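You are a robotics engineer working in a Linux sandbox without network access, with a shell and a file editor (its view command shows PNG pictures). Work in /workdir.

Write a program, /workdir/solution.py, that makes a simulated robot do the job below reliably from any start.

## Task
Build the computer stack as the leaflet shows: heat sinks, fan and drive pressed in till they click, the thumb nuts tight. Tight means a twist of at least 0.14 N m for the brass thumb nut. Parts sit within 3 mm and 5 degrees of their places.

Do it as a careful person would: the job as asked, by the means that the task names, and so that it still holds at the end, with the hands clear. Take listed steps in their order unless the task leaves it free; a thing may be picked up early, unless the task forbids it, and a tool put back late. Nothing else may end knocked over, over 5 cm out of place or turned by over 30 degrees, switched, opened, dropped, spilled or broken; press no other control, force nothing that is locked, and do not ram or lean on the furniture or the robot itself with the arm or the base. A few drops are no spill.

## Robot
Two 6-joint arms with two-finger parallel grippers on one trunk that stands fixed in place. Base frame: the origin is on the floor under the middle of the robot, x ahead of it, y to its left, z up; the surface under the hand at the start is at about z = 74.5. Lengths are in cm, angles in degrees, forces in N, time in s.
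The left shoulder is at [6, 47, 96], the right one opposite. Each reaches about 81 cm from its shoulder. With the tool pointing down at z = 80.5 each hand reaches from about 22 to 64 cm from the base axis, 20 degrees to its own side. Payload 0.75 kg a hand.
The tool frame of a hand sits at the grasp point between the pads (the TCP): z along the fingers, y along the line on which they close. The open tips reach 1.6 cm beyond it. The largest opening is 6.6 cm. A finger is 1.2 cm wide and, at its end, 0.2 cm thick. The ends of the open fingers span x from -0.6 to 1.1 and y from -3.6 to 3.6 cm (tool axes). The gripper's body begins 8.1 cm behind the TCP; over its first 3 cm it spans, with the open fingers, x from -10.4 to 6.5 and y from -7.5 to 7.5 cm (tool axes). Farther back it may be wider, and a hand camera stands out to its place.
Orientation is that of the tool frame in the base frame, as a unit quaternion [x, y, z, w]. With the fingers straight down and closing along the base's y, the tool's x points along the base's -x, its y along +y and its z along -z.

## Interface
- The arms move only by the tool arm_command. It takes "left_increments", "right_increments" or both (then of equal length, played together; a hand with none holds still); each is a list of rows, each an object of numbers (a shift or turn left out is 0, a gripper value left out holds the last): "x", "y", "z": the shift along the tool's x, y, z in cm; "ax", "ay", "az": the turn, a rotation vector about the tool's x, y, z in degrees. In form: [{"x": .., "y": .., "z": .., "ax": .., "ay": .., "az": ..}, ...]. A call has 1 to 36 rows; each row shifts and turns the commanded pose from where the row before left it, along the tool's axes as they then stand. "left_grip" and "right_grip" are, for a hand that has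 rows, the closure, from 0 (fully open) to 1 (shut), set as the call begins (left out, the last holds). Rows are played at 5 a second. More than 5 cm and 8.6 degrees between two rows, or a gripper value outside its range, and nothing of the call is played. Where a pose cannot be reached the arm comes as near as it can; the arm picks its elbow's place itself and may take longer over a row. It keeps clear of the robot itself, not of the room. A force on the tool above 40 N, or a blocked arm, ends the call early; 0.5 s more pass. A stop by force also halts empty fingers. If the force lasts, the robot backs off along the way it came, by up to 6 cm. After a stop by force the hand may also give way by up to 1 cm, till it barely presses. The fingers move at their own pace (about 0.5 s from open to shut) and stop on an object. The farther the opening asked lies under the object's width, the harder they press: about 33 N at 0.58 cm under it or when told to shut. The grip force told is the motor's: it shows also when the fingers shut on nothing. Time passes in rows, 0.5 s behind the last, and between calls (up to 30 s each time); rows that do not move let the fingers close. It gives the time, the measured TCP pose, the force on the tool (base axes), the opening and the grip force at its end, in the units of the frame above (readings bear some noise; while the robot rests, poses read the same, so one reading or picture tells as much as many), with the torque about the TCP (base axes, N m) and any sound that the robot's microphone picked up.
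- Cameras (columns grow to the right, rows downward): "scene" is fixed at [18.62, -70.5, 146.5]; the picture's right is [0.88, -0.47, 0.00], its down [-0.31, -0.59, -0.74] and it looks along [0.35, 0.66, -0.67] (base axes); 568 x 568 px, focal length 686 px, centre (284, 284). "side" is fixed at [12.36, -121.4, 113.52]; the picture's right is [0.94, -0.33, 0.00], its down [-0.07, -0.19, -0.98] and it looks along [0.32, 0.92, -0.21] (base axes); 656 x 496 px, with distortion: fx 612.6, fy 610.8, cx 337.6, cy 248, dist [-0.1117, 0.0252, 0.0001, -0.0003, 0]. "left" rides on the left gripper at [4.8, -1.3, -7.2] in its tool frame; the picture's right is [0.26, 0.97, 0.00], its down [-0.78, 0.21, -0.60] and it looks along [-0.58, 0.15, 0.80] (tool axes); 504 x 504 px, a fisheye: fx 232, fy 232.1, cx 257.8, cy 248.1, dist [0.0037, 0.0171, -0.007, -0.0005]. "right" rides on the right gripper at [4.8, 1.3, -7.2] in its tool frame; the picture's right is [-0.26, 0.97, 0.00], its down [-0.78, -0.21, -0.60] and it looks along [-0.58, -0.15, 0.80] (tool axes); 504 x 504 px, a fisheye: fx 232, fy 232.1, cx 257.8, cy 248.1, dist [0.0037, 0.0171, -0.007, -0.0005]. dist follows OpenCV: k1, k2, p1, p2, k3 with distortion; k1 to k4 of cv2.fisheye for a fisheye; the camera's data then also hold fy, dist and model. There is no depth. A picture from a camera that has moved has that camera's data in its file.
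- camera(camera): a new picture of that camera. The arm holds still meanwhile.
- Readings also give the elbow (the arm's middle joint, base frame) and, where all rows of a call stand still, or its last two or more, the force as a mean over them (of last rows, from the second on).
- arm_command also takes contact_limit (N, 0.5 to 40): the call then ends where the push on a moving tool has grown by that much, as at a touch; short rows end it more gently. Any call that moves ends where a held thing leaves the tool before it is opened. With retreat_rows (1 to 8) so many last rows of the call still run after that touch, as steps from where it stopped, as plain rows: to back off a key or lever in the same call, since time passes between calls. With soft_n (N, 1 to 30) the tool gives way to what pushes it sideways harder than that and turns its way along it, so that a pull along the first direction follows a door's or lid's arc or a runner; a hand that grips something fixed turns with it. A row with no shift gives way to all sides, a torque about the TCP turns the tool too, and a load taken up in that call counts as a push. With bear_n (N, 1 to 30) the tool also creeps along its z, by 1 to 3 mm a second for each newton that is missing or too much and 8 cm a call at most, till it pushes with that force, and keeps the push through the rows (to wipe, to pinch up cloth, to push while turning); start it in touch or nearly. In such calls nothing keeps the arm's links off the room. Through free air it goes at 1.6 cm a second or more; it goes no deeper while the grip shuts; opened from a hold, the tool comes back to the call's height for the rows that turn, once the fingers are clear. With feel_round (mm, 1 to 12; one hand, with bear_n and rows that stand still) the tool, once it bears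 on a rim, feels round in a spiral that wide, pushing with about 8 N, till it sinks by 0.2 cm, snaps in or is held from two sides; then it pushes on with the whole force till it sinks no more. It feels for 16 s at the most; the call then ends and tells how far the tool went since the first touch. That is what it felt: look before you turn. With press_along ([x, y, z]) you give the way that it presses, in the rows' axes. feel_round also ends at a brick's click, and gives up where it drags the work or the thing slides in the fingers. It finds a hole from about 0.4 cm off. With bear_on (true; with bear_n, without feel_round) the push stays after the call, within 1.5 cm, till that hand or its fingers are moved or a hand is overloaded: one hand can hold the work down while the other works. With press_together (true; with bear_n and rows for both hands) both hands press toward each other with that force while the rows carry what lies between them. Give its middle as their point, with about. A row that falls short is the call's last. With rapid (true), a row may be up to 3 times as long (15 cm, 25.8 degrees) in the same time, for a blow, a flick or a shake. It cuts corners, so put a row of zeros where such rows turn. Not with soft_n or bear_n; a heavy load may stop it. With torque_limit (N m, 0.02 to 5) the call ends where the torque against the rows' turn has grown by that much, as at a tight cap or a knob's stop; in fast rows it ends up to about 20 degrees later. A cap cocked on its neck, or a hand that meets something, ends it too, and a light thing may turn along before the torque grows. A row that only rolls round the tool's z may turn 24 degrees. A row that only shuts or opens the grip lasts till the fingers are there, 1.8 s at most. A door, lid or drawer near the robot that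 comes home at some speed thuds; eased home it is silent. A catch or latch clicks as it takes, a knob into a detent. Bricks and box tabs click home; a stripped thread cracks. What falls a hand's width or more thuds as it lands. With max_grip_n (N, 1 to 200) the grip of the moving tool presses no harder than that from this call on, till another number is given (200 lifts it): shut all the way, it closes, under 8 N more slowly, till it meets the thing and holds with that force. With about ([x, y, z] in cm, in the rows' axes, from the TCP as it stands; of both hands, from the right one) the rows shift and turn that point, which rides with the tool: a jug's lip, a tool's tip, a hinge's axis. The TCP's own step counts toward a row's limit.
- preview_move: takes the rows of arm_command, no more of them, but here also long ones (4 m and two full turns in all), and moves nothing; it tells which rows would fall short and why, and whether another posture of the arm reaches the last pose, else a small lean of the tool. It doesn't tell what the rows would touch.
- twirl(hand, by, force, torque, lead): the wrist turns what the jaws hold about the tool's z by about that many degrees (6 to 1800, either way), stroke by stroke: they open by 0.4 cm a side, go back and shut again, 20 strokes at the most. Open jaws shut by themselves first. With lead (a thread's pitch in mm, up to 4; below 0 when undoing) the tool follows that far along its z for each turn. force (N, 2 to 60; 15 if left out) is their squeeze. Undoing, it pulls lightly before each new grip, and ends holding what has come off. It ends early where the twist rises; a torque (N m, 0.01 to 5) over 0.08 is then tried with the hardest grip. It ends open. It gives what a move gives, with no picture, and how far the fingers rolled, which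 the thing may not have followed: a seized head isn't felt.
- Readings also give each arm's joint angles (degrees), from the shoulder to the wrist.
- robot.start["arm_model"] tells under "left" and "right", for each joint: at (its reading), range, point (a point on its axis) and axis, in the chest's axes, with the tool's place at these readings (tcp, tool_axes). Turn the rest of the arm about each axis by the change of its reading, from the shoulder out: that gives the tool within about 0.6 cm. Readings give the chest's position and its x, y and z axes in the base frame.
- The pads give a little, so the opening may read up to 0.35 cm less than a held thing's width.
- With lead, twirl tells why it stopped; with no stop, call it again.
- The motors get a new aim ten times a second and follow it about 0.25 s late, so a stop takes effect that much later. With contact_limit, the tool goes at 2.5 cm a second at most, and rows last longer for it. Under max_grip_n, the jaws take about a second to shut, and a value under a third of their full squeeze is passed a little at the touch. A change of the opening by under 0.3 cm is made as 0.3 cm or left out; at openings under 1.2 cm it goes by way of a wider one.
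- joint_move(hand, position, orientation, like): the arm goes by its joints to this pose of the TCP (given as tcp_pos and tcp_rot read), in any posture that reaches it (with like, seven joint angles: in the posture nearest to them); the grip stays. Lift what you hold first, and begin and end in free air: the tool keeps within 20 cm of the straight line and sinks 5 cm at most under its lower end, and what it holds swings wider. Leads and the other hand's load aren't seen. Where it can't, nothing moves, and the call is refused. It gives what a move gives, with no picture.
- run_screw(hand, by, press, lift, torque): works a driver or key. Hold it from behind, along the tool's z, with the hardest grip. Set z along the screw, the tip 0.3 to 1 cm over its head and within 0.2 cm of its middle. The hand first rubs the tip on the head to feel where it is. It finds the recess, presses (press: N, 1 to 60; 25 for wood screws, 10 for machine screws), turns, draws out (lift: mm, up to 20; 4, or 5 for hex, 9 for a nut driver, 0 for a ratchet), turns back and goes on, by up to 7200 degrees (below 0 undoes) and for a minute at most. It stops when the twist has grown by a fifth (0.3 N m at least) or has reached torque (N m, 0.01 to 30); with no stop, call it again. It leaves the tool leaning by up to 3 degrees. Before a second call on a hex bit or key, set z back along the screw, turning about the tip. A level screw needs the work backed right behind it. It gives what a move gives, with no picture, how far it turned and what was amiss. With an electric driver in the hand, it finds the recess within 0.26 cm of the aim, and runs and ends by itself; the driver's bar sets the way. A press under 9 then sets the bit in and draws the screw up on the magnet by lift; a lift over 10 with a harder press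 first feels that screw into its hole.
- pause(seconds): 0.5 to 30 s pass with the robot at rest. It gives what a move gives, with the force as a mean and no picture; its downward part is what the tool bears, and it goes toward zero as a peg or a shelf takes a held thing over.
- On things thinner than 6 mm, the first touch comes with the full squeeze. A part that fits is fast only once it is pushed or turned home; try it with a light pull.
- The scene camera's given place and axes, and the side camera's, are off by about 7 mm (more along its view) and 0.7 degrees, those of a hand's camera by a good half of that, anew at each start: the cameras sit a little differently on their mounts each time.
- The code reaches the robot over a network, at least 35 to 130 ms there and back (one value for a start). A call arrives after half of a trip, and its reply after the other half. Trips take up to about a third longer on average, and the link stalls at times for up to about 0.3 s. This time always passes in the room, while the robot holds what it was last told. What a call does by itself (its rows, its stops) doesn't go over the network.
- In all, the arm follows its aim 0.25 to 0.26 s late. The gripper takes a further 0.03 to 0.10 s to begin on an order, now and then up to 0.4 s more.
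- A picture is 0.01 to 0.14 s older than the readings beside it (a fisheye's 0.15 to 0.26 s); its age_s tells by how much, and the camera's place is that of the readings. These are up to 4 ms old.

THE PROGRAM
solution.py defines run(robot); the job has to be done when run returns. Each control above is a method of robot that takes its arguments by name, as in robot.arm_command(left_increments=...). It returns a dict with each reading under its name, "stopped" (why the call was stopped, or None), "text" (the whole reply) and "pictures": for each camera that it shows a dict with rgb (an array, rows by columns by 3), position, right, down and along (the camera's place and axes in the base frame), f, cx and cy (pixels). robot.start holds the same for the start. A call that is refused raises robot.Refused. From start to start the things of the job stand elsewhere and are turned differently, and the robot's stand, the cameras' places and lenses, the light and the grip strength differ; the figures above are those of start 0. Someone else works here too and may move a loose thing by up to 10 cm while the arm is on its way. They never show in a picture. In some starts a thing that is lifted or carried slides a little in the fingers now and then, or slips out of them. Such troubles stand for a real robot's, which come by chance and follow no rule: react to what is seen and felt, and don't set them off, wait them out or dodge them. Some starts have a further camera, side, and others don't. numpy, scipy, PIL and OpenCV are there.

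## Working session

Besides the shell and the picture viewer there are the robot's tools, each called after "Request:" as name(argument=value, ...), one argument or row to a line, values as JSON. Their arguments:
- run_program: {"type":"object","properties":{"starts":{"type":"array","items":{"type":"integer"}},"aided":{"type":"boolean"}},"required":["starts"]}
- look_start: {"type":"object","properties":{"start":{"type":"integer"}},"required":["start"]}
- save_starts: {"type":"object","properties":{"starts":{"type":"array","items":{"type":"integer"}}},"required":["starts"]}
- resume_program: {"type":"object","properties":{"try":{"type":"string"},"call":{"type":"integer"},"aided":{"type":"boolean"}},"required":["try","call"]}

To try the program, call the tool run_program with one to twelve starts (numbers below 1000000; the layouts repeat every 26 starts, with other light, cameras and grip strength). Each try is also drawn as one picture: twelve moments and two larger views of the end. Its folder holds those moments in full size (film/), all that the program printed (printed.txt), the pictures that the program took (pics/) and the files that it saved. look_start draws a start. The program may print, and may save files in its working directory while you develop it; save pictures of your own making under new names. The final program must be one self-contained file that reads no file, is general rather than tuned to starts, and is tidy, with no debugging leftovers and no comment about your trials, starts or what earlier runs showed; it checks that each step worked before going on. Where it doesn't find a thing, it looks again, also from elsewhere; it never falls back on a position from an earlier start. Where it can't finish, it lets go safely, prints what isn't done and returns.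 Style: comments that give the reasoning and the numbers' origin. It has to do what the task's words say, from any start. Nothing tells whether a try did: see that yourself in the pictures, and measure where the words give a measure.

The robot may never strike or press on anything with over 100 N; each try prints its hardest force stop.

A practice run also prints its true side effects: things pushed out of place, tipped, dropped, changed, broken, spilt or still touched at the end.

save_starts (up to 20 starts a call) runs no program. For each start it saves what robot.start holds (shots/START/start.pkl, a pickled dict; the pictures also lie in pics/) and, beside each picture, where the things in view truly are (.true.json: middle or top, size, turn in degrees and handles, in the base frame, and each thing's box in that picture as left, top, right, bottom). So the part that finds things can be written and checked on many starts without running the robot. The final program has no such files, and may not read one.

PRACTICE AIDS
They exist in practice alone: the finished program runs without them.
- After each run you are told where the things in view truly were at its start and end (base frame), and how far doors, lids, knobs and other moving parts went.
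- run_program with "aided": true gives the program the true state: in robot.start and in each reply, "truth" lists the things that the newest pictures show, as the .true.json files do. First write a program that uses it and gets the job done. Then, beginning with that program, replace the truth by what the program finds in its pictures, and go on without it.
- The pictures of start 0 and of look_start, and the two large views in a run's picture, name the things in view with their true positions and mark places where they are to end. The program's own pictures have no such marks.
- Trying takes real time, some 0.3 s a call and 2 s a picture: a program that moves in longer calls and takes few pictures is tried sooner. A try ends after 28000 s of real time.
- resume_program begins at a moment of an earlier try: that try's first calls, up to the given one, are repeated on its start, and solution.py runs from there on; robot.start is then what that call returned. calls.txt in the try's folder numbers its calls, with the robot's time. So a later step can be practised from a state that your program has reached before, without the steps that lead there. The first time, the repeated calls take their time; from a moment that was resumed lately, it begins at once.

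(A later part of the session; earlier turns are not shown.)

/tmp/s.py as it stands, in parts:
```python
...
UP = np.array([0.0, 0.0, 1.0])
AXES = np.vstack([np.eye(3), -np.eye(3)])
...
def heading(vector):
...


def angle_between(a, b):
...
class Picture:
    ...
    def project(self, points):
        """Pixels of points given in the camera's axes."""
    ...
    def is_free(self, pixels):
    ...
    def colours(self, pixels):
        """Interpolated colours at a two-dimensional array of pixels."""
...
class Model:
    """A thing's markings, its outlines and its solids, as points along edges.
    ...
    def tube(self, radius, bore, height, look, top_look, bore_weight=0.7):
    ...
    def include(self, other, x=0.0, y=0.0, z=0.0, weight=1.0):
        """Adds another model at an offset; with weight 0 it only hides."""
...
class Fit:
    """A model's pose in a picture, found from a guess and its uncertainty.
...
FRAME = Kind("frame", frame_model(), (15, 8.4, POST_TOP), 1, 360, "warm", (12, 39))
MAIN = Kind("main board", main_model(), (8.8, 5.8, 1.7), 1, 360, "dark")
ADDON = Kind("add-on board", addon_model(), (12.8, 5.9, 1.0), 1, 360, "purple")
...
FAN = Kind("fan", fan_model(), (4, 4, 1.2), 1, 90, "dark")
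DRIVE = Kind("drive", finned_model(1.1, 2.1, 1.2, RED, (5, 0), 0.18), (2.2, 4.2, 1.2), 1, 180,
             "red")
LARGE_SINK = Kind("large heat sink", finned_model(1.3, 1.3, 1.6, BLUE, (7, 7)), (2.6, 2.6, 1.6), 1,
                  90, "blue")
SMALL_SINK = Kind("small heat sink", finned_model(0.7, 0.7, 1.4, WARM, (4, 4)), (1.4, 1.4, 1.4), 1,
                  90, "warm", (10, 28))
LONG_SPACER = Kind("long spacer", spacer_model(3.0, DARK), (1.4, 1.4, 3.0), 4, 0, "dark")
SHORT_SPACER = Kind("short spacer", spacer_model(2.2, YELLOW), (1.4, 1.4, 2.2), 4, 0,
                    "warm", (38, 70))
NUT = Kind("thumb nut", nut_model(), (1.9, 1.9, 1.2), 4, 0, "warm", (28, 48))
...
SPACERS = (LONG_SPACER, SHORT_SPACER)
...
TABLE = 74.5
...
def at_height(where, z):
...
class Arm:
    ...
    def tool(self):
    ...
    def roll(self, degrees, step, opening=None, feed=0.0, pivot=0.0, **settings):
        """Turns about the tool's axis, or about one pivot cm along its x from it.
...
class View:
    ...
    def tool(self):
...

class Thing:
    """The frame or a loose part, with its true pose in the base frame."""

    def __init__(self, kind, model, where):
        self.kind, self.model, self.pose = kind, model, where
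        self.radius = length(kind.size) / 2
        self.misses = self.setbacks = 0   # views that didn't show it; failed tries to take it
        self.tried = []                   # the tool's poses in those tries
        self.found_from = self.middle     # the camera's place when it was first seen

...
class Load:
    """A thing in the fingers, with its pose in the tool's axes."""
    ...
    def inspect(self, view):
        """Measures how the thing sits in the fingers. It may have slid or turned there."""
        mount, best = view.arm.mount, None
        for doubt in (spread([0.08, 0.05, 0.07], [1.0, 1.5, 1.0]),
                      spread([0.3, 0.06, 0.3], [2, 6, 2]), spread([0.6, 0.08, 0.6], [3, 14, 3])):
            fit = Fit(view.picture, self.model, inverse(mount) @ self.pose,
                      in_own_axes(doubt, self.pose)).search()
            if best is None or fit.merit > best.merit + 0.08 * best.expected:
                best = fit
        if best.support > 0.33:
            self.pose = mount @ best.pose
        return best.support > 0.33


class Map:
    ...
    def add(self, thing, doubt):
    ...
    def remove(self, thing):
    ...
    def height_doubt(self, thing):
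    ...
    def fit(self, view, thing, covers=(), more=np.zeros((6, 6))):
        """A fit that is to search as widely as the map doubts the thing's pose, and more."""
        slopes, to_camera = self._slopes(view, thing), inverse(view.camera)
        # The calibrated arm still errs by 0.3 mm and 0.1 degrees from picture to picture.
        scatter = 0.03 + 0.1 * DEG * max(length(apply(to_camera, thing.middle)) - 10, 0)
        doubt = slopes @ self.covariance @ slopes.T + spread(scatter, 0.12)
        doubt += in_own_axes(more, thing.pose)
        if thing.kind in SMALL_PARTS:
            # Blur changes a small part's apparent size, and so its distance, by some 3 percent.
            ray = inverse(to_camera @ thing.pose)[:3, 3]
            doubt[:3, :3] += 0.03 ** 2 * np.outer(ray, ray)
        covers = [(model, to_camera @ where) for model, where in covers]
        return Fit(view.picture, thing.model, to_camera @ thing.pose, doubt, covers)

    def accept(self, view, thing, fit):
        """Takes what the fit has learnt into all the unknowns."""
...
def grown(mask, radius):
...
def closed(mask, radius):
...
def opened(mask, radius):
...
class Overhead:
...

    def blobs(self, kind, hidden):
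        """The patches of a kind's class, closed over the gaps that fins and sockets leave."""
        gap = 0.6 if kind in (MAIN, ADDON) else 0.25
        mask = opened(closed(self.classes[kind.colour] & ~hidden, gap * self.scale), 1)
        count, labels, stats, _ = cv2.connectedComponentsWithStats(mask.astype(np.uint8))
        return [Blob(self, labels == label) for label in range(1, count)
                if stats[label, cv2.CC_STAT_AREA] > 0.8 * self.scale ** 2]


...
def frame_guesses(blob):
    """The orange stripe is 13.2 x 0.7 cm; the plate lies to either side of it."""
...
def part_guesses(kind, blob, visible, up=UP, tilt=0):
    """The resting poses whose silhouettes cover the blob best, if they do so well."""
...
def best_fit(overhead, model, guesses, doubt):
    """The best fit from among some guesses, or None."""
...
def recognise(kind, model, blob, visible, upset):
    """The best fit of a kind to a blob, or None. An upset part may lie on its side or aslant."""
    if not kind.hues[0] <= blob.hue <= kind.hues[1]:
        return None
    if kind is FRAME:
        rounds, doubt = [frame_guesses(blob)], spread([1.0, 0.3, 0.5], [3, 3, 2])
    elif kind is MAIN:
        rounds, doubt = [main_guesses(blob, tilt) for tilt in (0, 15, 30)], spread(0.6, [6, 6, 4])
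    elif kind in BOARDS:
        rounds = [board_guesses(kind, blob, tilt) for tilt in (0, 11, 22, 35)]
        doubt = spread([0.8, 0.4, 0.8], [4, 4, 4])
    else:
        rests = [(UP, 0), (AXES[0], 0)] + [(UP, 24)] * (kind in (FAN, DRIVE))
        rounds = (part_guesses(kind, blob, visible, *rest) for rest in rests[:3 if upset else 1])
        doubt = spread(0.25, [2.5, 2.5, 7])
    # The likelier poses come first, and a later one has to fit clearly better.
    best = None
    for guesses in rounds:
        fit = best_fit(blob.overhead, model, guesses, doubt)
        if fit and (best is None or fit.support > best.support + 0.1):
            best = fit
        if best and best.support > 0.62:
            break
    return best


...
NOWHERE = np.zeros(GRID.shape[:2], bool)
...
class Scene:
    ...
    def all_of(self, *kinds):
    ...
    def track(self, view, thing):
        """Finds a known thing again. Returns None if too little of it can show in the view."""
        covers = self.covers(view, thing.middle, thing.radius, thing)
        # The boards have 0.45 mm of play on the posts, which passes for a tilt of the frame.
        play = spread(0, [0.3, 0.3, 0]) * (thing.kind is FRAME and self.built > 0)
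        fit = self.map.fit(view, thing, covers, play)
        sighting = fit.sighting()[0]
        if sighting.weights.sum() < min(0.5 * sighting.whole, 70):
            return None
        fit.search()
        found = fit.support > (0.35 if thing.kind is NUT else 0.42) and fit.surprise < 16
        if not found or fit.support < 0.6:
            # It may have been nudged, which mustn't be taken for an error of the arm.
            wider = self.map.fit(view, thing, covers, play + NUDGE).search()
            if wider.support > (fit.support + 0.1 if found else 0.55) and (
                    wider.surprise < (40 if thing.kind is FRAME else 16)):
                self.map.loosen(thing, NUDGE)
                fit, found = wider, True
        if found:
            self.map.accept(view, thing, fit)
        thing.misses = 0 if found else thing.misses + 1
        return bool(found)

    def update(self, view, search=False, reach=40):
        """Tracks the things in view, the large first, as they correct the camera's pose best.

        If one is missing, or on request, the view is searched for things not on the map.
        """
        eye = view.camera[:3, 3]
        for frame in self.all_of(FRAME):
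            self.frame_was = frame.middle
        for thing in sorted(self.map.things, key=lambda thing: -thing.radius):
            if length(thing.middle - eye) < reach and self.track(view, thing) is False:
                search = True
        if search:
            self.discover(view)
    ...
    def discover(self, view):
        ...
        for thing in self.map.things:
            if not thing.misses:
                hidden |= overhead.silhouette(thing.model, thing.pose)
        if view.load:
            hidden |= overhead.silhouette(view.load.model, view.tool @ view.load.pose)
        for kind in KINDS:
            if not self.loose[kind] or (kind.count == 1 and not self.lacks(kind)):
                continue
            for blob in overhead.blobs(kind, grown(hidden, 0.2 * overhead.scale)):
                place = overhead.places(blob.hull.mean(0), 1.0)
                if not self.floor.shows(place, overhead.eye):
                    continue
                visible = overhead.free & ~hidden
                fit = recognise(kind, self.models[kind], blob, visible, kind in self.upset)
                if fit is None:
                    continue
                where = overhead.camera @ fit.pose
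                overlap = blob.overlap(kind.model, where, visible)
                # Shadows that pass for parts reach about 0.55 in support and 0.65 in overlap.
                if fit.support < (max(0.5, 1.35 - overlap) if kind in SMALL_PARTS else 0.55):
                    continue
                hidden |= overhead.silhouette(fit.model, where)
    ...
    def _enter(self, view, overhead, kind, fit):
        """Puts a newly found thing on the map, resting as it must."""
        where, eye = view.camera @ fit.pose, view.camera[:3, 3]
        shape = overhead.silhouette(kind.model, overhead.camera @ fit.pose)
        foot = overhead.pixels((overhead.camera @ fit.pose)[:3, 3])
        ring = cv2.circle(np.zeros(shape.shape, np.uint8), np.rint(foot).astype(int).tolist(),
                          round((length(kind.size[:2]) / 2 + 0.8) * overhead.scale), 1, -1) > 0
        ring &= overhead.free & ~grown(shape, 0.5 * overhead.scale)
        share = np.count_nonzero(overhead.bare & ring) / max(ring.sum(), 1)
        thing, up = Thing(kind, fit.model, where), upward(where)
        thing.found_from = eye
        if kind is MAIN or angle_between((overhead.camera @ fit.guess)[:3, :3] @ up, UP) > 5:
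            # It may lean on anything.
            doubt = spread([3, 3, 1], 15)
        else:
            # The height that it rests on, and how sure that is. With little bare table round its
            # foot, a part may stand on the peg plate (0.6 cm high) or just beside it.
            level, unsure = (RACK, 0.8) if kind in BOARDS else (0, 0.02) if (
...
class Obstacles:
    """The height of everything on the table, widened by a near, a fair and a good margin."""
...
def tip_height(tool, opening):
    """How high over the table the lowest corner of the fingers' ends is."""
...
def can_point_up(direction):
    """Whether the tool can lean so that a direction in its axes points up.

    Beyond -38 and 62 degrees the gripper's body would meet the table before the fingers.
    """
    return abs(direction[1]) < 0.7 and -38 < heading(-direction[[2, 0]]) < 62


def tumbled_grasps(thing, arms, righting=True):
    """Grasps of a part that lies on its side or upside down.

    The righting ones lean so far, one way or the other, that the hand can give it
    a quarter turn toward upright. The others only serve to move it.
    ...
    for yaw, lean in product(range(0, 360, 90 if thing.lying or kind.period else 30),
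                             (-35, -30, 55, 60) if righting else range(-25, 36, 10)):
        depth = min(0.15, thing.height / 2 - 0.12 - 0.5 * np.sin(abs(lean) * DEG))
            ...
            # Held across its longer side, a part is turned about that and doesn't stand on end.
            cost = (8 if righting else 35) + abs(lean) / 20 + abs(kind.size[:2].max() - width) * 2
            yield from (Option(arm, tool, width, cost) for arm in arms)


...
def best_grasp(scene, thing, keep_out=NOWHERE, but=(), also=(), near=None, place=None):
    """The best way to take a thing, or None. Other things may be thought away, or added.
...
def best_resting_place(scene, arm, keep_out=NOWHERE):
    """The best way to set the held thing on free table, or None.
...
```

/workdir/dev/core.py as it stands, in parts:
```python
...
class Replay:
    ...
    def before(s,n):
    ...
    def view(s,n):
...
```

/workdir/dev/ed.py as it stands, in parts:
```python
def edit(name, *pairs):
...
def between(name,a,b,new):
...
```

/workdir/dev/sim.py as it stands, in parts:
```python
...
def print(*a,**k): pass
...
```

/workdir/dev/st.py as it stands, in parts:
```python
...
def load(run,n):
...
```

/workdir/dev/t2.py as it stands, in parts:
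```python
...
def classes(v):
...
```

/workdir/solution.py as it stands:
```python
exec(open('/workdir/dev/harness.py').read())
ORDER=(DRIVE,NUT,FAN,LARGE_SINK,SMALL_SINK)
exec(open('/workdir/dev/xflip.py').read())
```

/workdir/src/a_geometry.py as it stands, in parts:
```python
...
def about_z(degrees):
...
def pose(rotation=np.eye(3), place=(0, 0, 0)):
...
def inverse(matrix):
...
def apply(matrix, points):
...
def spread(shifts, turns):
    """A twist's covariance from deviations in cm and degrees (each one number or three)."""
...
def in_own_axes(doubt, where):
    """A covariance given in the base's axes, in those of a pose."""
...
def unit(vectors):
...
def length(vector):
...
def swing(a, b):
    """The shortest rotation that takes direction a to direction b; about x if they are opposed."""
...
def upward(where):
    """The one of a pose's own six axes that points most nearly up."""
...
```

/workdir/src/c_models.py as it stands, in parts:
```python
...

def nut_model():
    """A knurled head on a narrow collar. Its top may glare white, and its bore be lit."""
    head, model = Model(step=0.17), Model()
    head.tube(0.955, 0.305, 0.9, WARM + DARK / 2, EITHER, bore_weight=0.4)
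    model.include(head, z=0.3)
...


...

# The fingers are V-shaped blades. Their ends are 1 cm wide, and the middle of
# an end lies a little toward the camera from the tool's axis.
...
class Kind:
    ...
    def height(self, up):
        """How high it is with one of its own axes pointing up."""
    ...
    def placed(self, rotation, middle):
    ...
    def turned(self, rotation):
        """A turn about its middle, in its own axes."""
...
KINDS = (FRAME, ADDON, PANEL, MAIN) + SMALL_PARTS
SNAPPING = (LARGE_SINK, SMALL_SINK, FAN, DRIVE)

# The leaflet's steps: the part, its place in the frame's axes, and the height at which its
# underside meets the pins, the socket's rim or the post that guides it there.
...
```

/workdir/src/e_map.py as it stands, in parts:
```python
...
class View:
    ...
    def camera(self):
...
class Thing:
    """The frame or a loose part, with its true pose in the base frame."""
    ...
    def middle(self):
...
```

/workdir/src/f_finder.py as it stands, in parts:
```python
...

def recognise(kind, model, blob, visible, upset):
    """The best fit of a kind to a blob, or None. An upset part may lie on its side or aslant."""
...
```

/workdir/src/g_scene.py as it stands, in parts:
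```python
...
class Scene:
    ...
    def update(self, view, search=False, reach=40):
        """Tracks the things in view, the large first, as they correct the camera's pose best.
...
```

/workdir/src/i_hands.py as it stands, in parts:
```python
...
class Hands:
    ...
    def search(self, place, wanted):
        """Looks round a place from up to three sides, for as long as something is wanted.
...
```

View /workdir/v/a.png

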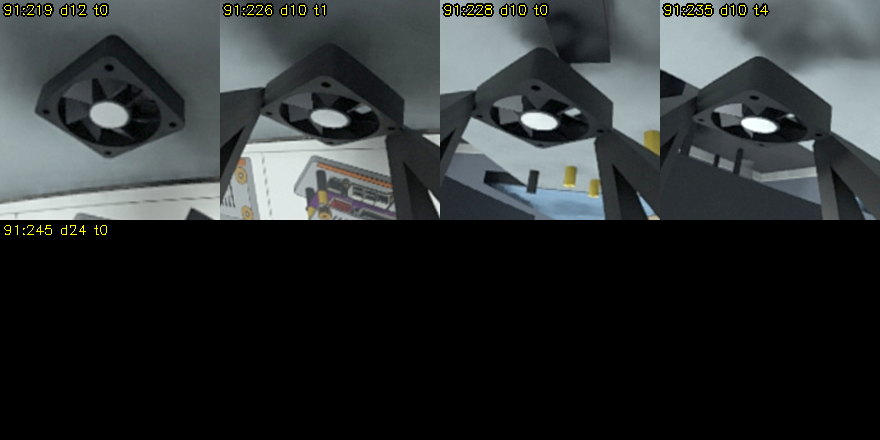

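```bash
cd /workdir; cp -r src /tmp/src_037; cat dev/ed.py; cat > /tmp/e1.py <<'E'
exec(open('/workdir/dev/ed.py').read())
edit('c_models',
('''# The fingers are V-shaped blades.''','''def tumbled_model(kind):
    """A part's bare outline. Its sides and its underside may glare, or be of another colour."""
    model = Model(step=0.15)
    if kind is NUT:
        model.tube(0.55, 0.305, 0.3, EITHER, EITHER)
        model.include(nut_model(EITHER))
    else:
        model.box(*kind.size / (2, 2, 1), EITHER, corner=0.25 * (kind is FAN))
    return model


def probes(kind):
    """Rows of points on a part's faces, with the face's normal and whether the row is patterned.

    Rows across pins or fins are, and so is one that hops from the fan's frame to its label
    or from the drive's body to its foot.
    """
    half, axes = kind.size / 2, np.eye(3)
    run, hop = np.linspace(-0.8, 0.8, 17)[:, None], (np.arange(17) // 2 % 2)[:, None]
    if kind is FAN:
        for (x, y), side in product(product((-1, 1), repeat=2), (-1, 1)):
            row = np.where(hop, (1.2 * x, 1.8 * y, 0), (0.3 * x, 0.3 * y, 0))
            yield row + (1 + side) * half * UP, side * UP, side > 0
    for along, side in product((0, 1) * (kind not in (FAN, NUT)), (-1, 1)):
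        # A row is 1.4 cm long, so that every second point lies half a pitch (0.4 cm) on.
        row, normal, teeth = run * axes[along] * min(half[along], 1), axes[1 - along] * side, (
            kind is not DRIVE or along == 0)
        for share in (0.25, 0.6, 0.85):
            yield row + (share * normal + 2 * UP) * half, UP, teeth
            yield row + share * normal * half, -UP, False
            yield row + (normal + (1 + share) * UP) * half, normal, teeth
            upright = 0.09 + 0.5 * hop if kind is DRIVE else 1.3 * half[2] + 0.45 * run
            yield upright * UP + (normal + side * share * axes[along]) * half, normal, kind is DRIVE


# The fingers are V-shaped blades.'''),
('def nut_model():','def nut_model(look=WARM + DARK / 2):'),
('head.tube(0.955, 0.305, 0.9, WARM + DARK / 2, EITHER','head.tube(0.955, 0.305, 0.9, look, EITHER'),
('''SNAPPING = (LARGE_SINK, SMALL_SINK, FAN, DRIVE)
''','''SNAPPING = (LARGE_SINK, SMALL_SINK, FAN, DRIVE)
TUMBLED = {kind: tumbled_model(kind) for kind in (*SNAPPING, NUT)}
'''))
E
python /tmp/e1.py; cat > /tmp/j1.py <<'E'
exec(open('/workdir/dev/st.py').read())
S=pickle.load(open('/tmp/tumset.pkl','rb')); K={k.name:k for k in KINDS}
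def rough(pic,kind,inc):
    rows,normals,pat=map(np.array,zip(*probes(kind)))
    pts=apply(inc,rows); px=pic.project(pts); g=pic.colours(px).mean(-1)
    facing=-(unit(pts.mean(1))*(normals@inc[:3,:3].T)).sum(1)
    r=np.sqrt(((g[:,2:]-g[:,:-2])**2).mean(1))/(g.mean(1)+10)
    ok=(facing>.3)&pic.is_free(px).all(1)
    return r,pat,ok,facing,normals
ims=[]
for s in S:
    k=K[s['kind']]
    if k is NUT: continue
    P=s['pose']; tilt=int(s['tilt'][0])
    true=P if (tilt==0 and upward(P)[2]>0) else P@k.turned(DOWN)
    inc=inverse(s['camera'])@true; d=length(inc[:3,3])
    if d>18: continue
    f=Fit(s['picture'],TUMBLED[k] if tilt else k.model,inc,in_own_axes(spread([.4,.4,.1],[1,1,6]),true)).search()
    r,pat,ok,fa,nn=rough(s['picture'],k,f.pose)
    print(s['run'][-2:],s['n'],k.name[:7],tilt,'sup %.2f'%f.support,'P',np.sort((100*r[ok&pat]).round()).astype(int),'plain',np.sort((100*r[ok&~pat]).round()).astype(int))
E
python /tmp/j1.py | cut -c1-190
```

```text
def edit(name, *pairs):
    p=f'/workdir/src/{name}.py'; s=open(p).read()
    for a,b in pairs:
        assert s.count(a)==1,(name,a,s.count(a)); s=s.replace(a,b)
    open(p,'w').write(s)
def between(name,a,b,new):
    p=f'/workdir/src/{name}.py'; s=open(p).read(); i=s.index(a); j=s.index(b,i) if b else len(s)
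    open(p,'w').write(s[:i]+new+s[j:])
91 74 drive 90 sup 0.68 P [33 37 38] plain [4 4 5]
91 76 drive 90 sup 0.86 P [47 51 51] plain [4 5 5]
91 79 drive 90 sup 0.65 P [48 49 50] plain [1 1 4]
91 102 drive 180 sup 0.64 P [] plain [2 2 3 3 3 4 4 4 4 5 5 5]
91 104 drive 180 sup 0.83 P [] plain [2 2 2 2 2 2 4 4 4 5 5 5]
91 109 drive 180 sup 0.49 P [] plain [1 1 1 2 2 2 3 3 3 3 3 3]
91 288 large h 90 sup 0.70 P [ 8  8 13 15 17 18 22 22 41 54 55 56 57 57 65] plain [2 3 4]
91 290 large h 90 sup 0.66 P [64 66 67] plain [4 6 7]
91 293 large h 90 sup 0.86 P [25 33 39] plain [1 2 2]
91 316 large h 180 sup 0.73 P [13 15 17] plain [1 1 1 1 1 1 1 1 2 2 2 2 2 3 4]
91 318 large h 180 sup 0.71 P [] plain [1 2 2 2 3 4 4 4 5 5 5 6]
91 322 large h 180 sup 0.96 P [] plain [0 1 1 1 1 1 1 1 1 1 1 1]
91 365 large h 0 sup 0.71 P [18 26 31 34 44 45 50 50 51 51 51 52 54 56 62] plain [6 7 9]
91 367 large h 0 sup 0.74 P [11 21 47 53 53 54 55 56 56 58 62 68] plain []
91 371 large h 0 sup 0.00 P [] plain []
91 414 small h 0 sup 0.56 P [25 31 34 36 41 41 47 50 52 54 55 60] plain []
91 416 small h 0 sup 0.73 P [21 27 33 35 49 54 56 59 64 67 68 70] plain []
91 419 small h 0 sup 0.77 P [ 7 10 21 21 22 30 35 35 36 41 42 44] plain []
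91 444 small h 0 sup 0.50 P [16 23 31 32 35 36 48 53 54 55 55 55] plain []
91 446 small h 0 sup 0.81 P [23 24 29 32 45 50 53 59 61 63 66 67] plain []
91 449 small h 0 sup 0.77 P [ 5  8 25 27 29 31 31 33 33 38 43 45] plain []
91 474 small h 0 sup 0.61 P [25 36 40 40 42 46 53 55 56 56 56 58] plain []
91 476 small h 0 sup 0.77 P [13 16 26 32 42 54 54 56 58 59 63 68] plain []
91 479 small h 0 sup 0.76 P [15 25 27 28 29 40 53 56 56 59 61 61] plain []
91 499 small h 0 sup 0.54 P [28 33 37 38 43 44 54 54 55 55 56 57] plain []
91 501 small h 0 sup 0.74 P [14 29 38 44 52 53 55 57 64 65 66 71] plain []
94 75 drive 90 sup 0.61 P [47 51 52] plain [2 2 3]
94 77 drive 90 sup 0.89 P [23 30 41] plain [5 5 5]
94 80 drive 90 sup 0.86 P [43 47 53] plain [2 2 5]
94 103 drive 180 sup 0.69 P [] plain [2 2 2 2 2 2 3 3 3 3 3 4]
94 105 drive 180 sup 0.82 P [] plain [1 2 2 2 2 2 3 3 3 3 3 4]
94 108 drive 180 sup 0.49 P [] plain [1 1 1 1 1 1 1 1 1 1 2 2]
94 259 fan 90 sup 0.69 P [] plain []
94 261 fan 90 sup 0.83 P [] plain []
94 264 fan 90 sup 0.72 P [] plain []
94 287 fan 180 sup 0.74 P [] plain [ 0  0  3 13]
94 289 fan 180 sup 0.78 P [] plain [11 12 28 33]
94 292 fan 180 sup 0.44 P [] plain [17 20 28 33]
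94 360 large h 90 sup 0.64 P [ 6  6  7 10 20 31 34 49 54 55] plain [3 4 4]
94 362 large h 90 sup 0.55 P [23 56 56] plain [2 2 4]
94 365 large h 90 sup 0.87 P [28 30 31] plain [1 1 3]
94 389 large h 180 sup 0.69 P [] plain [2 2 2 2 3 3 3 4 4 4 5 9]
94 391 large h 180 sup 0.71 P [] plain [2 2 2 2 3 3 6 7 7 7 8 8]
94 394 large h 180 sup 0.96 P [] plain [0 1 1 1 1 1 1 1 1 1 1 1]
94 457 large h 0 sup 0.76 P [24 45 49 50 52 54 55 55 56 61 61 65] plain []
94 459 large h 0 sup 0.79 P [13 24 49 50 52 53 56 64 66 67 68 69] plain []
94 462 large h 0 sup 0.63 P [13 20 22 22 22 22 27 27 29 32 36 37 38 38 39] plain [3 4 4]
94 502 small h 90 sup 0.72 P [31 32 47] plain [ 2  2 18]
94 504 small h 90 sup 0.69 P [43 47 57] plain [ 3  6 10]
94 507 small h 90 sup 0.90 P [37 53 55] plain [ 1  1 13]
94 534 small h 180 sup 0.65 P [] plain [1 1 1 1 2 2 2 2 3 3 3 5]
94 536 small h 180 sup 0.73 P [] plain [4 4 5 5 5 5 5 6 6 6 6 6]
94 540 small h 180 sup 0.89 P [] plain [0 0 0 0 0 0 1 1 1 1 1 1]
99 76 drive 90 sup 0.54 P [11 32 40 43 48 50] plain [1 1 2 2 2 2 2 3 3 4]
99 78 drive 90 sup 0.56 P [ 4 14 19 24 76 97] plain []
99 81 drive 90 sup 0.65 P [ 7 26 53 53 55 56] plain []
99 112 drive 180 sup 0.53 P [] plain [2 2 2 2 4 4 4 4 4 4 5 5]
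99 114 drive 180 sup 0.64 P [] plain [1 2 2 2 2 3 4 4 4 4 4 4]
99 118 drive 180 sup 0.66 P [] plain [1 1 1 1 1 1 1 1 1 1 1 1]
99 257 large h 90 sup 0.47 P [37 38 38] plain [3 3 4]
99 259 large h 90 sup 0.68 P [12 16 28] plain [2 2 3]
99 262 large h 90 sup 0.83 P [25 32 36] plain [1 2 2]
99 285 large h 180 sup 0.69 P [] plain [1 1 2 3 3 3 3 3 3 4 4 5]
99 287 large h 180 sup 0.70 P [] plain [1 1 1 2 2 3 3 3 3 5 5 5]
99 290 large h 180 sup 0.95 P [] plain [0 0 0 0 0 1 1 1 1 1 1 1]
99 387 small h 90 sup 0.59 P [19 25 36] plain [1 1 3 6 6 7]
99 389 small h 90 sup 0.67 P [29 33 41] plain [1 3 7]
99 392 small h 90 sup 0.86 P [22 30 38] plain [ 1  1 10]
```

```bash
cd /workdir; cat > /tmp/e2.py <<'E'
exec(open('/workdir/dev/ed.py').read())
between('c_models','def probes(kind):','# The fingers are V-shaped','''def probes(kind):
    """Rows of points on a part's faces, with the face's normal and whether the row is patterned.

    Rows across pins or fins are, and so is one that hops between the fan's frame and its
    label, or between the drive's body and its foot. Every second point lies about half
    a pin's pitch farther on.
    """
    half, axes = kind.size / 2, np.eye(3)
    run, hop = np.linspace(-0.8, 0.8, 17)[:, None], (np.arange(17) // 2 % 2)[:, None]
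    if kind is FAN:
        for x, y, side in product((-1, 1), repeat=3):
            row = np.where(hop, (1.2 * x, 1.8 * y, 0), (0.3 * x, 0.3 * y, 0))
            yield row + (1 + side) * half * UP, side * UP, side > 0
    elif kind is not NUT:
        rising = (0.09 + 0.5 * hop if kind is DRIVE else 1.3 * half[2] + 0.45 * run) * UP
        for along, side, share in product((0, 1), (-1, 1), (0.25, 0.6, 0.85)):
            row, normal = run * axes[along] * min(half[along], 1), side * axes[1 - along]
            toothed = kind is not DRIVE or along == 0
            yield row + (share * normal + 2 * UP) * half, UP, toothed
            yield row + share * normal * half, -UP, False
            yield row + (normal + (1 + share) * UP) * half, normal, toothed
            yield rising + (normal + side * share * axes[along]) * half, normal, kind is DRIVE


''')
edit('f_finder',
('''def recognise(kind, model, blob, visible, upset):''','''def face_score(kind, fit):
    """How well the faces that show are patterned or plain as they should be, from -1 to 1."""
    # The brightness varies by under 8 percent along a plain row, and mostly by over 20 across
    # pins. The fan's label is some four times as bright as its frame, its bare hub up to 1.4.
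    limit, scores = 0.55 if kind is FAN else 0.12, []
    for row, normal, patterned in probes(kind):
        points = apply(fit.pose, row)
        pixels = fit.picture.project(points)
        if unit(points[0]) @ fit.pose[:3, :3] @ normal < -0.3 and fit.picture.is_free(pixels).all():
            grey = fit.picture.colours(pixels[None])[0].mean(1)
            roughness = np.sqrt(np.mean((grey[2:] - grey[:-2]) ** 2)) / (grey.mean() + 10)
            scores.append(min(roughness / limit - 1, 1) * (1 if patterned else -1))
    return sum(scores) / (len(scores) + 2)


def other_side_up(view, thing, covers):
    """The pose on another of its sides if that suits a close view clearly better, else None."""
    kind, to_camera = thing.kind, inverse(view.camera)
    covers, results = [(model, to_camera @ where) for model, where in covers], []
    for axis, yaw in product(np.roll(AXES, -2, 0), (0, 90)[:1 + (kind is DRIVE)]):
        turned = thing.pose[:3, :3] @ swing(UP, axis) @ about_z(yaw)
        rise = (kind.height(upward(pose(turned))) - thing.height) / 2
        guess = kind.placed(turned, thing.middle + rise * UP)
        fit = Fit(view.picture, TUMBLED[kind], to_camera @ guess,
                  in_own_axes(spread([0.25, 0.25, 0.1], [1, 1, 6]), guess), covers).search()
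        results.append((fit.support + 0.4 * face_score(kind, fit), view.camera @ fit.pose))
    NOTE("sides", kind.name, np.array([score for score, _ in results]))  #DEV
    score, where = max(results, key=lambda result: result[0])
    return where if score > results[0][0] + 0.08 else None


def recognise(kind, model, blob, visible, upset):'''))
E
python /tmp/e2.py; cat > /tmp/j2.py <<'E'
exec(open('/workdir/dev/st.py').read())
S=pickle.load(open('/tmp/tumset.pkl','rb')); K={k.name:k for k in KINDS}
class V: pass
def NOTE(tag,*a):
    global last; last=a[1]
for s in S:
    k=K[s['kind']]; P=s['pose']
    tilt=int(s['tilt'][0]) if s['tilt'] else {-1:0,0:90,1:180}[int(upward(P)[2])]
    true=P if (tilt==0 and upward(P)[2]>0) else P@k.turned(DOWN)
    inc=inverse(s['camera'])@true; d=length(inc[:3,3])
    if d>18 or s['n']==371: continue
    f=Fit(s['picture'],TUMBLED[k],inc,in_own_axes(spread([.4,.4,.1],[1,1,6]),true)).search()
    v=V(); v.camera=s['camera']; v.picture=s['picture']
    t0=time.time(); r=other_side_up(v,Thing(k,k.model,v.camera@f.pose),[])
    print(s['run'][-2:],s['n'],k.name[:7],tilt,'sup %.2f'%f.support,'own %.2f margin %.2f'%(last[0],last[0]-last[1:].max()),1+last[1:].argmax(),'FLIP' if r is not None else '',end=' | ' )
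print(time.time()-t0)
E
python /tmp/j2.py | fold -w 2000
```

```text
91 74 drive 90 sup 0.68 own 0.94 margin 0.30 6  | 91 76 drive 90 sup 0.86 own 1.10 margin 0.21 6  | 91 79 drive 90 sup 0.65 own 1.04 margin 0.26 6  | 91 102 drive 180 sup 0.64 own 0.89 margin 0.25 6  | 91 104 drive 180 sup 0.83 own 1.08 margin 0.22 6  | 91 109 drive 180 sup 0.49 own 0.79 margin 0.26 6  | 91 159 thumb n 0 sup 0.55 own 0.59 margin 0.27 3  | 91 161 thumb n 0 sup 0.67 own 0.72 margin 0.35 3  | 91 164 thumb n 0 sup 0.88 own 0.88 margin 0.45 3  | 91 187 thumb n 90 sup 0.41 own 0.41 margin 0.08 3  | 91 189 thumb n 90 sup 0.64 own 0.64 margin 0.14 4  | 91 192 thumb n 90 sup 0.63 own 0.63 margin 0.12 3  | 91 288 large h 90 sup 0.70 own 0.93 margin 0.29 1  | 91 290 large h 90 sup 0.66 own 0.81 margin 0.07 3  | 91 293 large h 90 sup 0.86 own 1.14 margin 0.22 3  | 91 316 large h 180 sup 0.73 own 1.01 margin 0.45 3  | 91 318 large h 180 sup 0.71 own 0.95 margin 0.34 5  | 91 322 large h 180 sup 0.96 own 1.29 margin 0.65 3  | 91 365 large h 0 sup 0.72 own 1.05 margin 0.25 5  | 91 367 large h 0 sup 0.65 own 0.96 margin 0.22 2  | 91 414 small h 0 sup 0.54 own 0.89 margin 0.32 1  | 91 416 small h 0 sup 0.68 own 1.03 margin 0.33 5  | 91 419 small h 0 sup 0.82 own 1.09 margin 0.14 1  | 91 444 small h 0 sup 0.51 own 0.84 margin 0.27 1  | 91 446 small h 0 sup 0.68 own 1.03 margin 0.32 5  | 91 449 small h 0 sup 0.82 own 1.08 margin 0.18 1  | 91 474 small h 0 sup 0.59 own 0.94 margin 0.30 1  | 91 476 small h 0 sup 0.67 own 0.97 margin 0.24 2  | 91 479 small h 0 sup 0.64 own 0.97 margin 0.27 4  | 91 499 small h 0 sup 0.62 own 0.97 margin 0.32 1  | 91 501 small h 0 sup 0.67 own 1.00 margin 0.27 2  | 94 75 drive 90 sup 0.61 own 0.88 margin 0.16 6  | 94 77 drive 90 sup 0.89 own 1.13 margin 0.12 6  | 94 80 drive 90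 sup 0.86 own 1.12 margin 0.27 6  | 94 103 drive 180 sup 0.69 own 0.96 margin 0.26 6  | 94 105 drive 180 sup 0.82 own 1.09 margin 0.29 6  | 94 108 drive 180 sup 0.49 own 0.81 margin 0.31 6  | 94 156 thumb n 90 sup 0.40 own 0.40 margin 0.04 4  | 94 158 thumb n 90 sup 0
.62 own 0.62 margin 0.16 4  | 94 161 thumb n 90 sup 0.64 own 0.64 margin 0.19 1  | 94 183 thumb n 90 sup 0.43 own 0.43 margin 0.07 4  | 94 185 thumb n 90 sup 0.61 own 0.62 margin 0.17 3  | 94 188 thumb n 90 sup 0.62 own 0.62 margin 0.06 3  | 94 211 thumb n 180 sup 0.56 own 0.59 margin 0.11 3  | 94 213 thumb n 180 sup 0.54 own 0.56 margin 0.09 3  | 94 216 thumb n 180 sup 0.53 own 0.54 margin -0.23 3 FLIP | 94 259 fan 90 sup 0.69 own 0.70 margin -0.00 3  | 94 261 fan 90 sup 0.83 own 0.83 margin 0.00 3  | 94 264 fan 90 sup 0.72 own 0.72 margin -0.00 3  | 94 287 fan 180 sup 0.74 own 0.99 margin 0.49 3  | 94 289 fan 180 sup 0.78 own 0.95 margin 0.33 3  | 94 292 fan 180 sup 0.44 own 0.59 margin 0.30 3  | 94 360 large h 90 sup 0.64 own 0.91 margin 0.31 3  | 94 362 large h 90 sup 0.55 own 0.82 margin 0.33 3  | 94 365 large h 90 sup 0.87 own 1.15 margin 0.20 3  | 94 389 large h 180 sup 0.69 own 0.95 margin 0.30 4  | 94 391 large h 180 sup 0.71 own 0.93 margin 0.42 3  | 94 394 large h 180 sup 0.96 own 1.29 margin 0.65 3  | 94 457 large h 0 sup 0.60 own 0.95 margin 0.29 5  | 94 459 large h 0 sup 0.63 own 0.95 margin 0.20 2  | 94 462 large h 0 sup 0.82 own 1.15 margin 0.39 1  | 94 502 small h 90 sup 0.72 own 0.94 margin 0.16 2  | 94 504 small h 90 sup 0.69 own 0.92 margin 0.14 2  | 94 507 small h 90 sup 0.90 own 1.15 margin 0.21 2  | 94 534 small h 180 sup 0.65 own 0.95 margin 0.26 5  | 94 536 small h 180 sup 0.73 own 0.94 margin 0.16 5  | 94 540 small h 180 sup 0.89 own 1.28 margin 0.32 2  | 99 76 drive 90 sup 0.54 own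 0.83 margin 0.20 6  | 99 78 drive 90 sup 0.56 own 0.73 margin 0.07 6  | 99 81 drive 90 sup 0.65 own 0.85 margin 0.24 6  | 99 112 drive 180 sup 0.53 own 0.77 margin 0.26 6  | 99 114 drive 180 sup 0.64 own 0.90 margin 0.28 6  | 99 118 drive 180 sup 0.66 own 0.98 margin 0.32 6  | 99 167 thumb n 90 sup 0.39 own 0.40 margin 0.05 3  | 99 169 thumb n 90 sup 0.51 own 0.52 margin 0.20 3  | 99 172 thumb n 90 sup 0.60 own 0.60 margin 0.13 3  | 99 257 large h 90 sup 0.47 ow
n 0.73 margin 0.12 3  | 99 259 large h 90 sup 0.68 own 0.86 margin 0.08 3  | 99 262 large h 90 sup 0.83 own 1.11 margin 0.19 3  | 99 285 large h 180 sup 0.69 own 0.95 margin 0.21 4  | 99 287 large h 180 sup 0.70 own 0.96 margin 0.50 1  | 99 290 large h 180 sup 0.95 own 1.28 margin 0.65 3  | 99 387 small h 90 sup 0.59 own 0.75 margin 0.08 1  | 99 389 small h 90 sup 0.67 own 0.93 margin 0.20 3  | 99 392 small h 90 sup 0.86 own 1.13 margin 0.19 3  | 0.1958630084991455
```

```bash
cd /workdir; cat > /tmp/e3.py <<'E'
exec(open('/workdir/dev/ed.py').read())
edit('f_finder',
('''    kind, to_camera = thing.kind, inverse(view.camera)
    covers, results''','''    kind, to_camera = thing.kind, inverse(view.camera)
    if kind is NUT and not thing.lying and to_camera[2, 2] < -0.94:
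        # Straight below the camera, its collar drowns in the glare.
        return None
    covers, results'''),
('results[0][0] + 0.08','results[0][0] + 0.04'),
('''    if not kind.hues[0] <= blob.hue <= kind.hues[1]:
        return None
    if kind is FRAME:
        rounds, doubt = [frame_guesses(blob)], spread([1.0, 0.3, 0.5], [3, 3, 2])
''','''    if not kind.hues[0] <= blob.hue <= kind.hues[1]:
        return None
    if kind is FRAME:
        rounds, doubt = [frame_guesses(blob)], spread([1.0, 0.3, 0.5], [3, 3, 2])
'''),
('''        rests = [(UP, 0), (AXES[0], 0)] + [(UP, 24)] * (kind in (FAN, DRIVE))
        rounds = (part_guesses(kind, blob, visible, *rest) for rest in rests[:3 if upset else 1])
''','''        rests = [(UP, 0), (AXES[0], 0)] + {FAN: [(UP, 24)], DRIVE: [
            (-UP, 0), (AXES[1], 0), (UP, 24)]}.get(kind, [])
        rounds = (part_guesses(kind, blob, visible, *rest) for rest in rests[:5 if upset else 1])
'''),
('''    for guesses in rounds:
        fit = best_fit(blob.overhead, model, guesses, doubt)
''','''    for guesses in filter(None, rounds):
        fit = best_fit(blob.overhead, as_it_rests(kind, model, guesses[0]), guesses, doubt)
'''),
('''        if fit and (best is None or fit.support > best.support + 0.1):
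            best = fit
        if best and best.support > 0.62:''','''        if best is None or fit.support > best.support + 0.1:
            best = fit
        if best.support > 0.62:'''),
('''    def blobs(self, kind, hidden):
        """The patches of a kind's class, closed over the gaps that fins and sockets leave."""
        gap = 0.6 if kind in (MAIN, ADDON) else 0.25
        mask = opened(closed(self.classes[kind.colour] & ~hidden, gap * self.scale), 1)
''','''    def blobs(self, kind, hidden, upset):
        """The patches of a kind's class, closed over the gaps that fins and sockets leave."""
        gap = 0.6 if kind in (MAIN, ADDON) else 0.25
        # The drive's underside is black.
        mask = self.classes[kind.colour] | self.classes["dark"] & (upset and kind is DRIVE)
        mask = opened(closed(mask & ~hidden, gap * self.scale), 1)
'''))
edit('e_map',
('''class Thing:
''','''def as_it_rests(kind, model, where):
    """The model by which a thing is known at a pose."""
    return model if upward(where)[2] > 0 else TUMBLED.get(kind, model)


class Thing:
'''),
('''        mount, best = view.arm.mount, None
''','''        mount, best = view.arm.mount, None
        model = as_it_rests(self.kind, self.model, self.origin.pose)
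'''),
('fit = Fit(view.picture, self.model, inverse(mount) @ self.pose,','fit = Fit(view.picture, model, inverse(mount) @ self.pose,'),
('''        return Fit(view.picture, thing.model, to_camera @ thing.pose, doubt, covers)''',
'''        return Fit(view.picture, as_it_rests(thing.kind, thing.model, thing.pose),
                   to_camera @ thing.pose, doubt, covers)'''))
edit('g_scene',
('''        if found:
            self.map.accept(view, thing, fit)
        thing.misses = 0 if found else thing.misses + 1
        return bool(found)
''','''        if found:
            self.map.accept(view, thing, fit)
        thing.misses = 0 if found else thing.misses + 1
        if found and thing.kind in self.upset & set(TUMBLED) and length(fit.pose[:3, 3]) < 18:
            self._check_side(view, thing, covers)
        return bool(found)

    def _check_side(self, view, thing, covers):
        """A part that has fallen may rest on another side than it seemed from afar."""
        where = other_side_up(view, thing, covers)
        if where is not None:
            NOTE("flipped", thing.kind.name, upward(thing.pose), upward(where))  #DEV
            doubt = spread([0.3, 0.3, self.map.height_doubt(thing)], [0.2, 0.2, 5])
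            self.map.remove(thing)
            thing.pose = where
            self.map.add(thing, doubt)
'''),
('''            for blob in overhead.blobs(kind, grown(hidden, 0.2 * overhead.scale)):''',
'''            upset = kind in self.upset
            for blob in overhead.blobs(kind, grown(hidden, 0.2 * overhead.scale), upset):'''),
('visible, kind in self.upset)','visible, upset)'),
('thing, up = Thing(kind, fit.model, where), upward(where)','thing, up = Thing(kind, self.models[kind], where), upward(where)'))
edit('f_finder',
('''        fit = Fit(view.picture, TUMBLED[kind], to_camera @ guess,
                  in_own_axes(spread([0.25, 0.25, 0.1], [1, 1, 6]), guess), covers).search()
        results.append((fit.support + 0.4 * face_score(kind, fit), view.camera @ fit.pose))
''','''        fit = Fit(view.picture, TUMBLED[kind], to_camera @ guess,
                  in_own_axes(spread([0.25, 0.25, 0.1], [1, 1, 6]), guess), covers).search()
        where = view.camera @ fit.pose
        results.append((fit.support + 0.4 * face_score(kind, fit), at_height(where, guess[2, 3])))
'''))
edit('h_plan',
('''    Beyond -38 and 62 degrees the gripper's body would meet the table before the fingers.
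    """
    return abs(direction[1]) < 0.7 and -38 < heading(-direction[[2, 0]]) < 62''',
'''    Beyond -44 and 60 degrees the gripper's body would meet the table before the fingers.
    """
    return abs(direction[1]) < 0.7 and -44 < heading(-direction[[2, 0]]) < 60'''),
('(-35, -30, 55, 60) if righting','(-37, 53) if righting'),
("cost = (8 if righting else 35) + abs(lean) / 20 +","cost = (8 if righting else 35) + abs(lean) / 20 +"))
E
python /tmp/e3.py; python build.py /tmp/s.py; cat > /tmp/j3.py <<'E'
exec(open('/workdir/dev/st.py').read())
for run,n in (('037_start91',407),('037_start94',67),('037_start99',249)):
    job,R=load(run,n); job.link.readings=R.before(n); sc=job.scene
    for kind in (SMALL_SINK,LARGE_SINK,FAN,DRIVE,NUT,LONG_SPACER,SHORT_SPACER):
      for up in (-UP,AXES[0]):
        if kind in SPACERS and up[2]: continue
        t0=sc.all_of(kind)[0]; old=t0.pose; res=[]
        spots,c=Obstacles(sc).spots(kind,job.builder,NOWHERE); p=spots[np.argmin(c+np.linalg.norm(spots-(42,10),axis=1)/10)]
        t0.pose=kind.placed(about_z(25)@swing(up,UP),np.r_[p,TABLE+kind.height(up)/2]); tm=time.time()
        for k in range(3):
            if t0.upright: break
            g=best_grasp(sc,t0)
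            if not g: res.append('nograsp'); break
            sc.map.remove(t0); arm=g.arm; arm.load=Load(t0,inverse(g.tool)@t0.pose,g.width)
            s=best_resting_place(sc,arm); 
            res.append((arm.hand[0],round(g.cost,1),round(angle_between(g.tool[:3,2],-UP)),s and round(s.cost,1),s and round(tip_height(s.tool,g.width),2)))
            if s: t0.pose=s.tool@arm.load.pose
            arm.load=None; sc.map.add(t0,spread(.1,1))
            if not s: break
        print(run[-2:],kind.name,up,res,t0.upright,'%.0fs'%(time.time()-tm)); t0.pose=old
E
python /tmp/j3.py | sed 's/np.float64//g'
```

```text
2827 lines
91 small heat sink [-0. -0. -1.] [('l', (35.3), 5, (0.9), (0.51)), ('l', (11.6), 37, (4.7), (0.13)), ('l', (11.1), 37, (2.6), (0.33))] True 2s
91 small heat sink [1. 0. 0.] [('l', (35.3), 5, (1.0), (0.51)), ('l', (11.6), 37, (2.6), (0.33))] True 1s
91 large heat sink [-0. -0. -1.] [('l', (10.7), 37, (3.7), (0.73)), ('l', (13.5), 37, (3.0), (0.43))] True 1s
91 large heat sink [1. 0. 0.] [('l', (10.4), 37, (3.0), (0.43))] True 0s
91 fan [-0. -0. -1.] [('l', (10.7), 37, (5.2), (1.43)), ('l', (12.7), 37, (3.1), (0.23))] True 1s
91 fan [1. 0. 0.] [('l', (10.4), 37, (3.1), (0.23))] True 0sTraceback (most recent call last):
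  File "/tmp/j3.py", line 7, in <module>
    t0=sc.all_of(kind)[0]; old=t0.pose; res=[]
       ~~~~~~~~~~~~~~~^^^
IndexError: list index out of range
```

```bash
cd /workdir; sed -i 's/if kind in SPACERS and up\[2\]: continue/if (kind in SPACERS and up[2]) or not sc.all_of(kind): continue/' /tmp/j3.py; python /tmp/j3.py | sed 's/np.float64//g; s/[()]//g' | tail -n +7
```

```text
91 thumb nut [-0. -0. -1.] ['l', 10.3, 37, 4.7, 0.38, 'l', 11.3, 37, 3.0, 0.23] True 2s
91 thumb nut [1. 0. 0.] ['l', 11.3, 37, 3.0, 0.23] True 0s
91 long spacer [1. 0. 0.] ['l', 35.6, 5, 2.2, 0.51, 'l', 10.7, 37, 2.9, 0.93] True 1s
91 short spacer [1. 0. 0.] ['l', 35.6, 5, 2.2, 0.51, 'l', 10.7, 37, 3.0, 0.53] True 1s
94 small heat sink [-0. -0. -1.] ['l', 11.9, 37, 3.5, 0.13, 'r', 13.0, 53, 2.7, 0.37] True 2s
94 small heat sink [1. 0. 0.] ['l', 11.9, 37, 1.1, 0.33] True 0s
94 large heat sink [-0. -0. -1.] ['l', 10.5, 37, 2.0, 0.73, 'l', 12.2, 37, 2.0, 0.43] True 1s
94 large heat sink [1. 0. 0.] ['l', 10.5, 37, 2.0, 0.43] True 0s
94 fan [-0. -0. -1.] ['l', 21.3, 37, 2.2, 1.43, 'l', 11.9, 37, 4.1, 0.23] True 1s
94 fan [1. 0. 0.] ['l', 10.5, 37, 4.1, 0.23] True 0s
94 drive [-0. -0. -1.] ['l', 21.3, 37, 1.2, 0.53, 'l', 18.1, 53, 0.9, 0.27] True 1s
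94 drive [1. 0. 0.] ['l', 10.5, 37, 1.9, 0.23] True 0s
94 thumb nut [-0. -0. -1.] ['l', 10.9, 37, 2.3, 0.38, 'l', 15.9, 37, 3.5, 0.23] True 2s
94 thumb nut [1. 0. 0.] ['l', 11.9, 37, 2.6, 0.23] True 1s
94 long spacer [1. 0. 0.] ['l', 11.9, 37, 1.1, 0.93] True 0s
94 short spacer [1. 0. 0.] ['l', 11.9, 37, 1.4, 0.53] True 0s
99 small heat sink [-0. -0. -1.] ['l', 16.6, 53, 1.0, 0.17, 'l', 11.1, 37, 0.8, 0.33] True 1s
99 small heat sink [1. 0. 0.] ['r', 35.3, 5, 2.7, 0.51, 'r', 13.3, 37, 3.7, 0.33] True 1s
99 large heat sink [-0. -0. -1.] ['l', 16.2, 37, 1.1, 0.73, 'l', 11.8, 37, 0.7, 0.43] True 1s
99 large heat sink [1. 0. 0.] ['r', 35.3, 5, 2.8, 1.11, 'r', 11.3, 37, 4.6, 0.43] True 1s
99 fan [-0. -0. -1.] ['r', 13.2, 53, 4.9, 1.47, 'l', 11.6, 37, 1.5, 0.23] True 0s
99 fan [1. 0. 0.] ['r', 35.3, 5, 3.7, 1.81, 'r', 11.2, 37, 6.4, 0.23] True 0s
99 thumb nut [-0. -0. -1.] ['r', 11.9, 37, 8.0, 0.38, 'l', 16.1, 37, 1.1, 0.23] True 1s
99 thumb nut [1. 0. 0.] ['r', 35.3, 5, 2.7, 0.76, 'r', 12.7, 37, 4.2, 0.23] True 0s
99 long spacer [1. 0. 0.] ['l', 16.6, 53, 0.8, 0.97] True 0s
99 short spacer [1. 0. 0.] ['l', 16.6, 53, 0.8, 0.57] True 0s
```

```bash
cd /workdir; cat > /tmp/j4.py <<'E'
# finder on tumbled parts: remove it from the map, discover in the d25 views, then track in the close ones
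exec(open('/workdir/dev/st.py').read())
S=pickle.load(open('/tmp/tumset.pkl','rb')); K={k.name:k for k in KINDS}
seen=set()
for s in S:
    if (s['run'],s['n0']) in seen: continue
    seen.add((s['run'],s['n0'])); k=K[s['kind']]; P=s['pose']
    tilt=int(s['tilt'][0]) if s['tilt'] else {-1:0,0:90,1:180}[int(upward(P)[2])]
    if tilt==0: continue
    true=P@k.turned(DOWN); job,R=load(s['run'],s['n0']); sc=job.scene; sc.upset.add(k)
    t=min(sc.map.things,key=lambda t:length(t.middle-apply(P,k.size[2]/2*UP))); sc.map.remove(t); res=[]
    for x in [x for x in S if (x['run'],x['n0'])==(s['run'],s['n0'])]:
        sc.update(R.view(x['n']),search=True)
        c=[a for a in sc.map.things if length(a.middle-t.middle)<2]
        res.append('-' if not c else ('%.0f'%angle_between(c[0].pose[:3,2],true[:3,2]))+'m'*c[0].misses+('' if c[0].kind is k else c[0].kind.name)+'/%.1f'%(c[0].middle[2]-t.middle[2]))
    print(s['run'][-2:],s['n0'],k.name,tilt,res,flush=True)
E
python /tmp/j4.py
```

```text
91 66 drive 90 ['0/-0.0', '0/-0.0', '0/-0.0', '0/-0.0', '0/-0.0']
91 94 drive 180 ['0/-0.0', '0/0.0', '0/-0.0', '0/-0.0', '0/-0.0']
91 179 thumb nut 90 ['-', '-', '-', '2/0.0', '2/-0.0']
91 280 large heat sink 90 ['1/-0.0', '1/-0.0', '0/-0.0', '0/-0.0', '0/-0.0']
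91 308 large heat sink 180 ['180/-0.0', '180/0.0', '1/0.0', '1/0.0', '1/-0.0']
94 67 drive 90 ['179/0.0', '179/-0.0', '1/-0.0', '1/-0.0', '1/-0.0']
94 95 drive 180 ['0/-0.0', '0/-0.0', '0/-0.0', '0/-0.0', '0/-0.0']
94 148 thumb nut 90 ['-', '-', '-', '1/-0.0', '1/0.0']
94 177 thumb nut 90 ['90/-0.4', '90m/-0.4', '90mm/-0.4', '90mmm/-0.4', '90mmmm/-0.4']
94 203 thumb nut 180 ['180/-0.0', '180/-0.0', '0/-0.0', '0/-0.0', '0/-0.0']
94 251 fan 90 ['180/-0.0', '180/-0.0', '180/-0.0', '180/0.0', '180/-0.0']
94 279 fan 180 ['180/-0.0', '180/-0.0', '0/-0.0', '0/-0.0', '0/-0.0']
94 352 large heat sink 90 ['179/-0.0', '179/-0.0', '0/-0.0', '1/-0.0', '1/-0.0']
94 381 large heat sink 180 ['180/-0.0', '180/0.0', '2/0.0', '2/0.0', '2/0.0']
94 494 small heat sink 90 ['90/-0.0', '90/-0.0', '2/0.0', '3/0.0', '3/0.0']
94 526 small heat sink 180 ['-', '180/0.6', '1/0.1', '1/0.1', '1/0.1']
99 68 drive 90 ['1/0.0', '1/-0.0', '1/-0.0', '3/-0.0', '2/0.5']
99 104 drive 180 ['0/-0.0', '0/-0.0', '0/-0.0', '0/-0.0', '0/-0.0']
99 159 thumb nut 90 ['-', '-', '-', '1/-0.0', '0/0.0']
99 249 large heat sink 90 ['180/-0.0', '180/-0.0', '2/-0.0', '1/-0.0', '1/-0.0']
99 277 large heat sink 180 ['180/-0.0', '180/0.0', '0/0.0', '0/0.0', '0/0.0']
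99 379 small heat sink 90 ['-', '90/0.6', '2/0.1', '2/0.1', '1/0.1']
```

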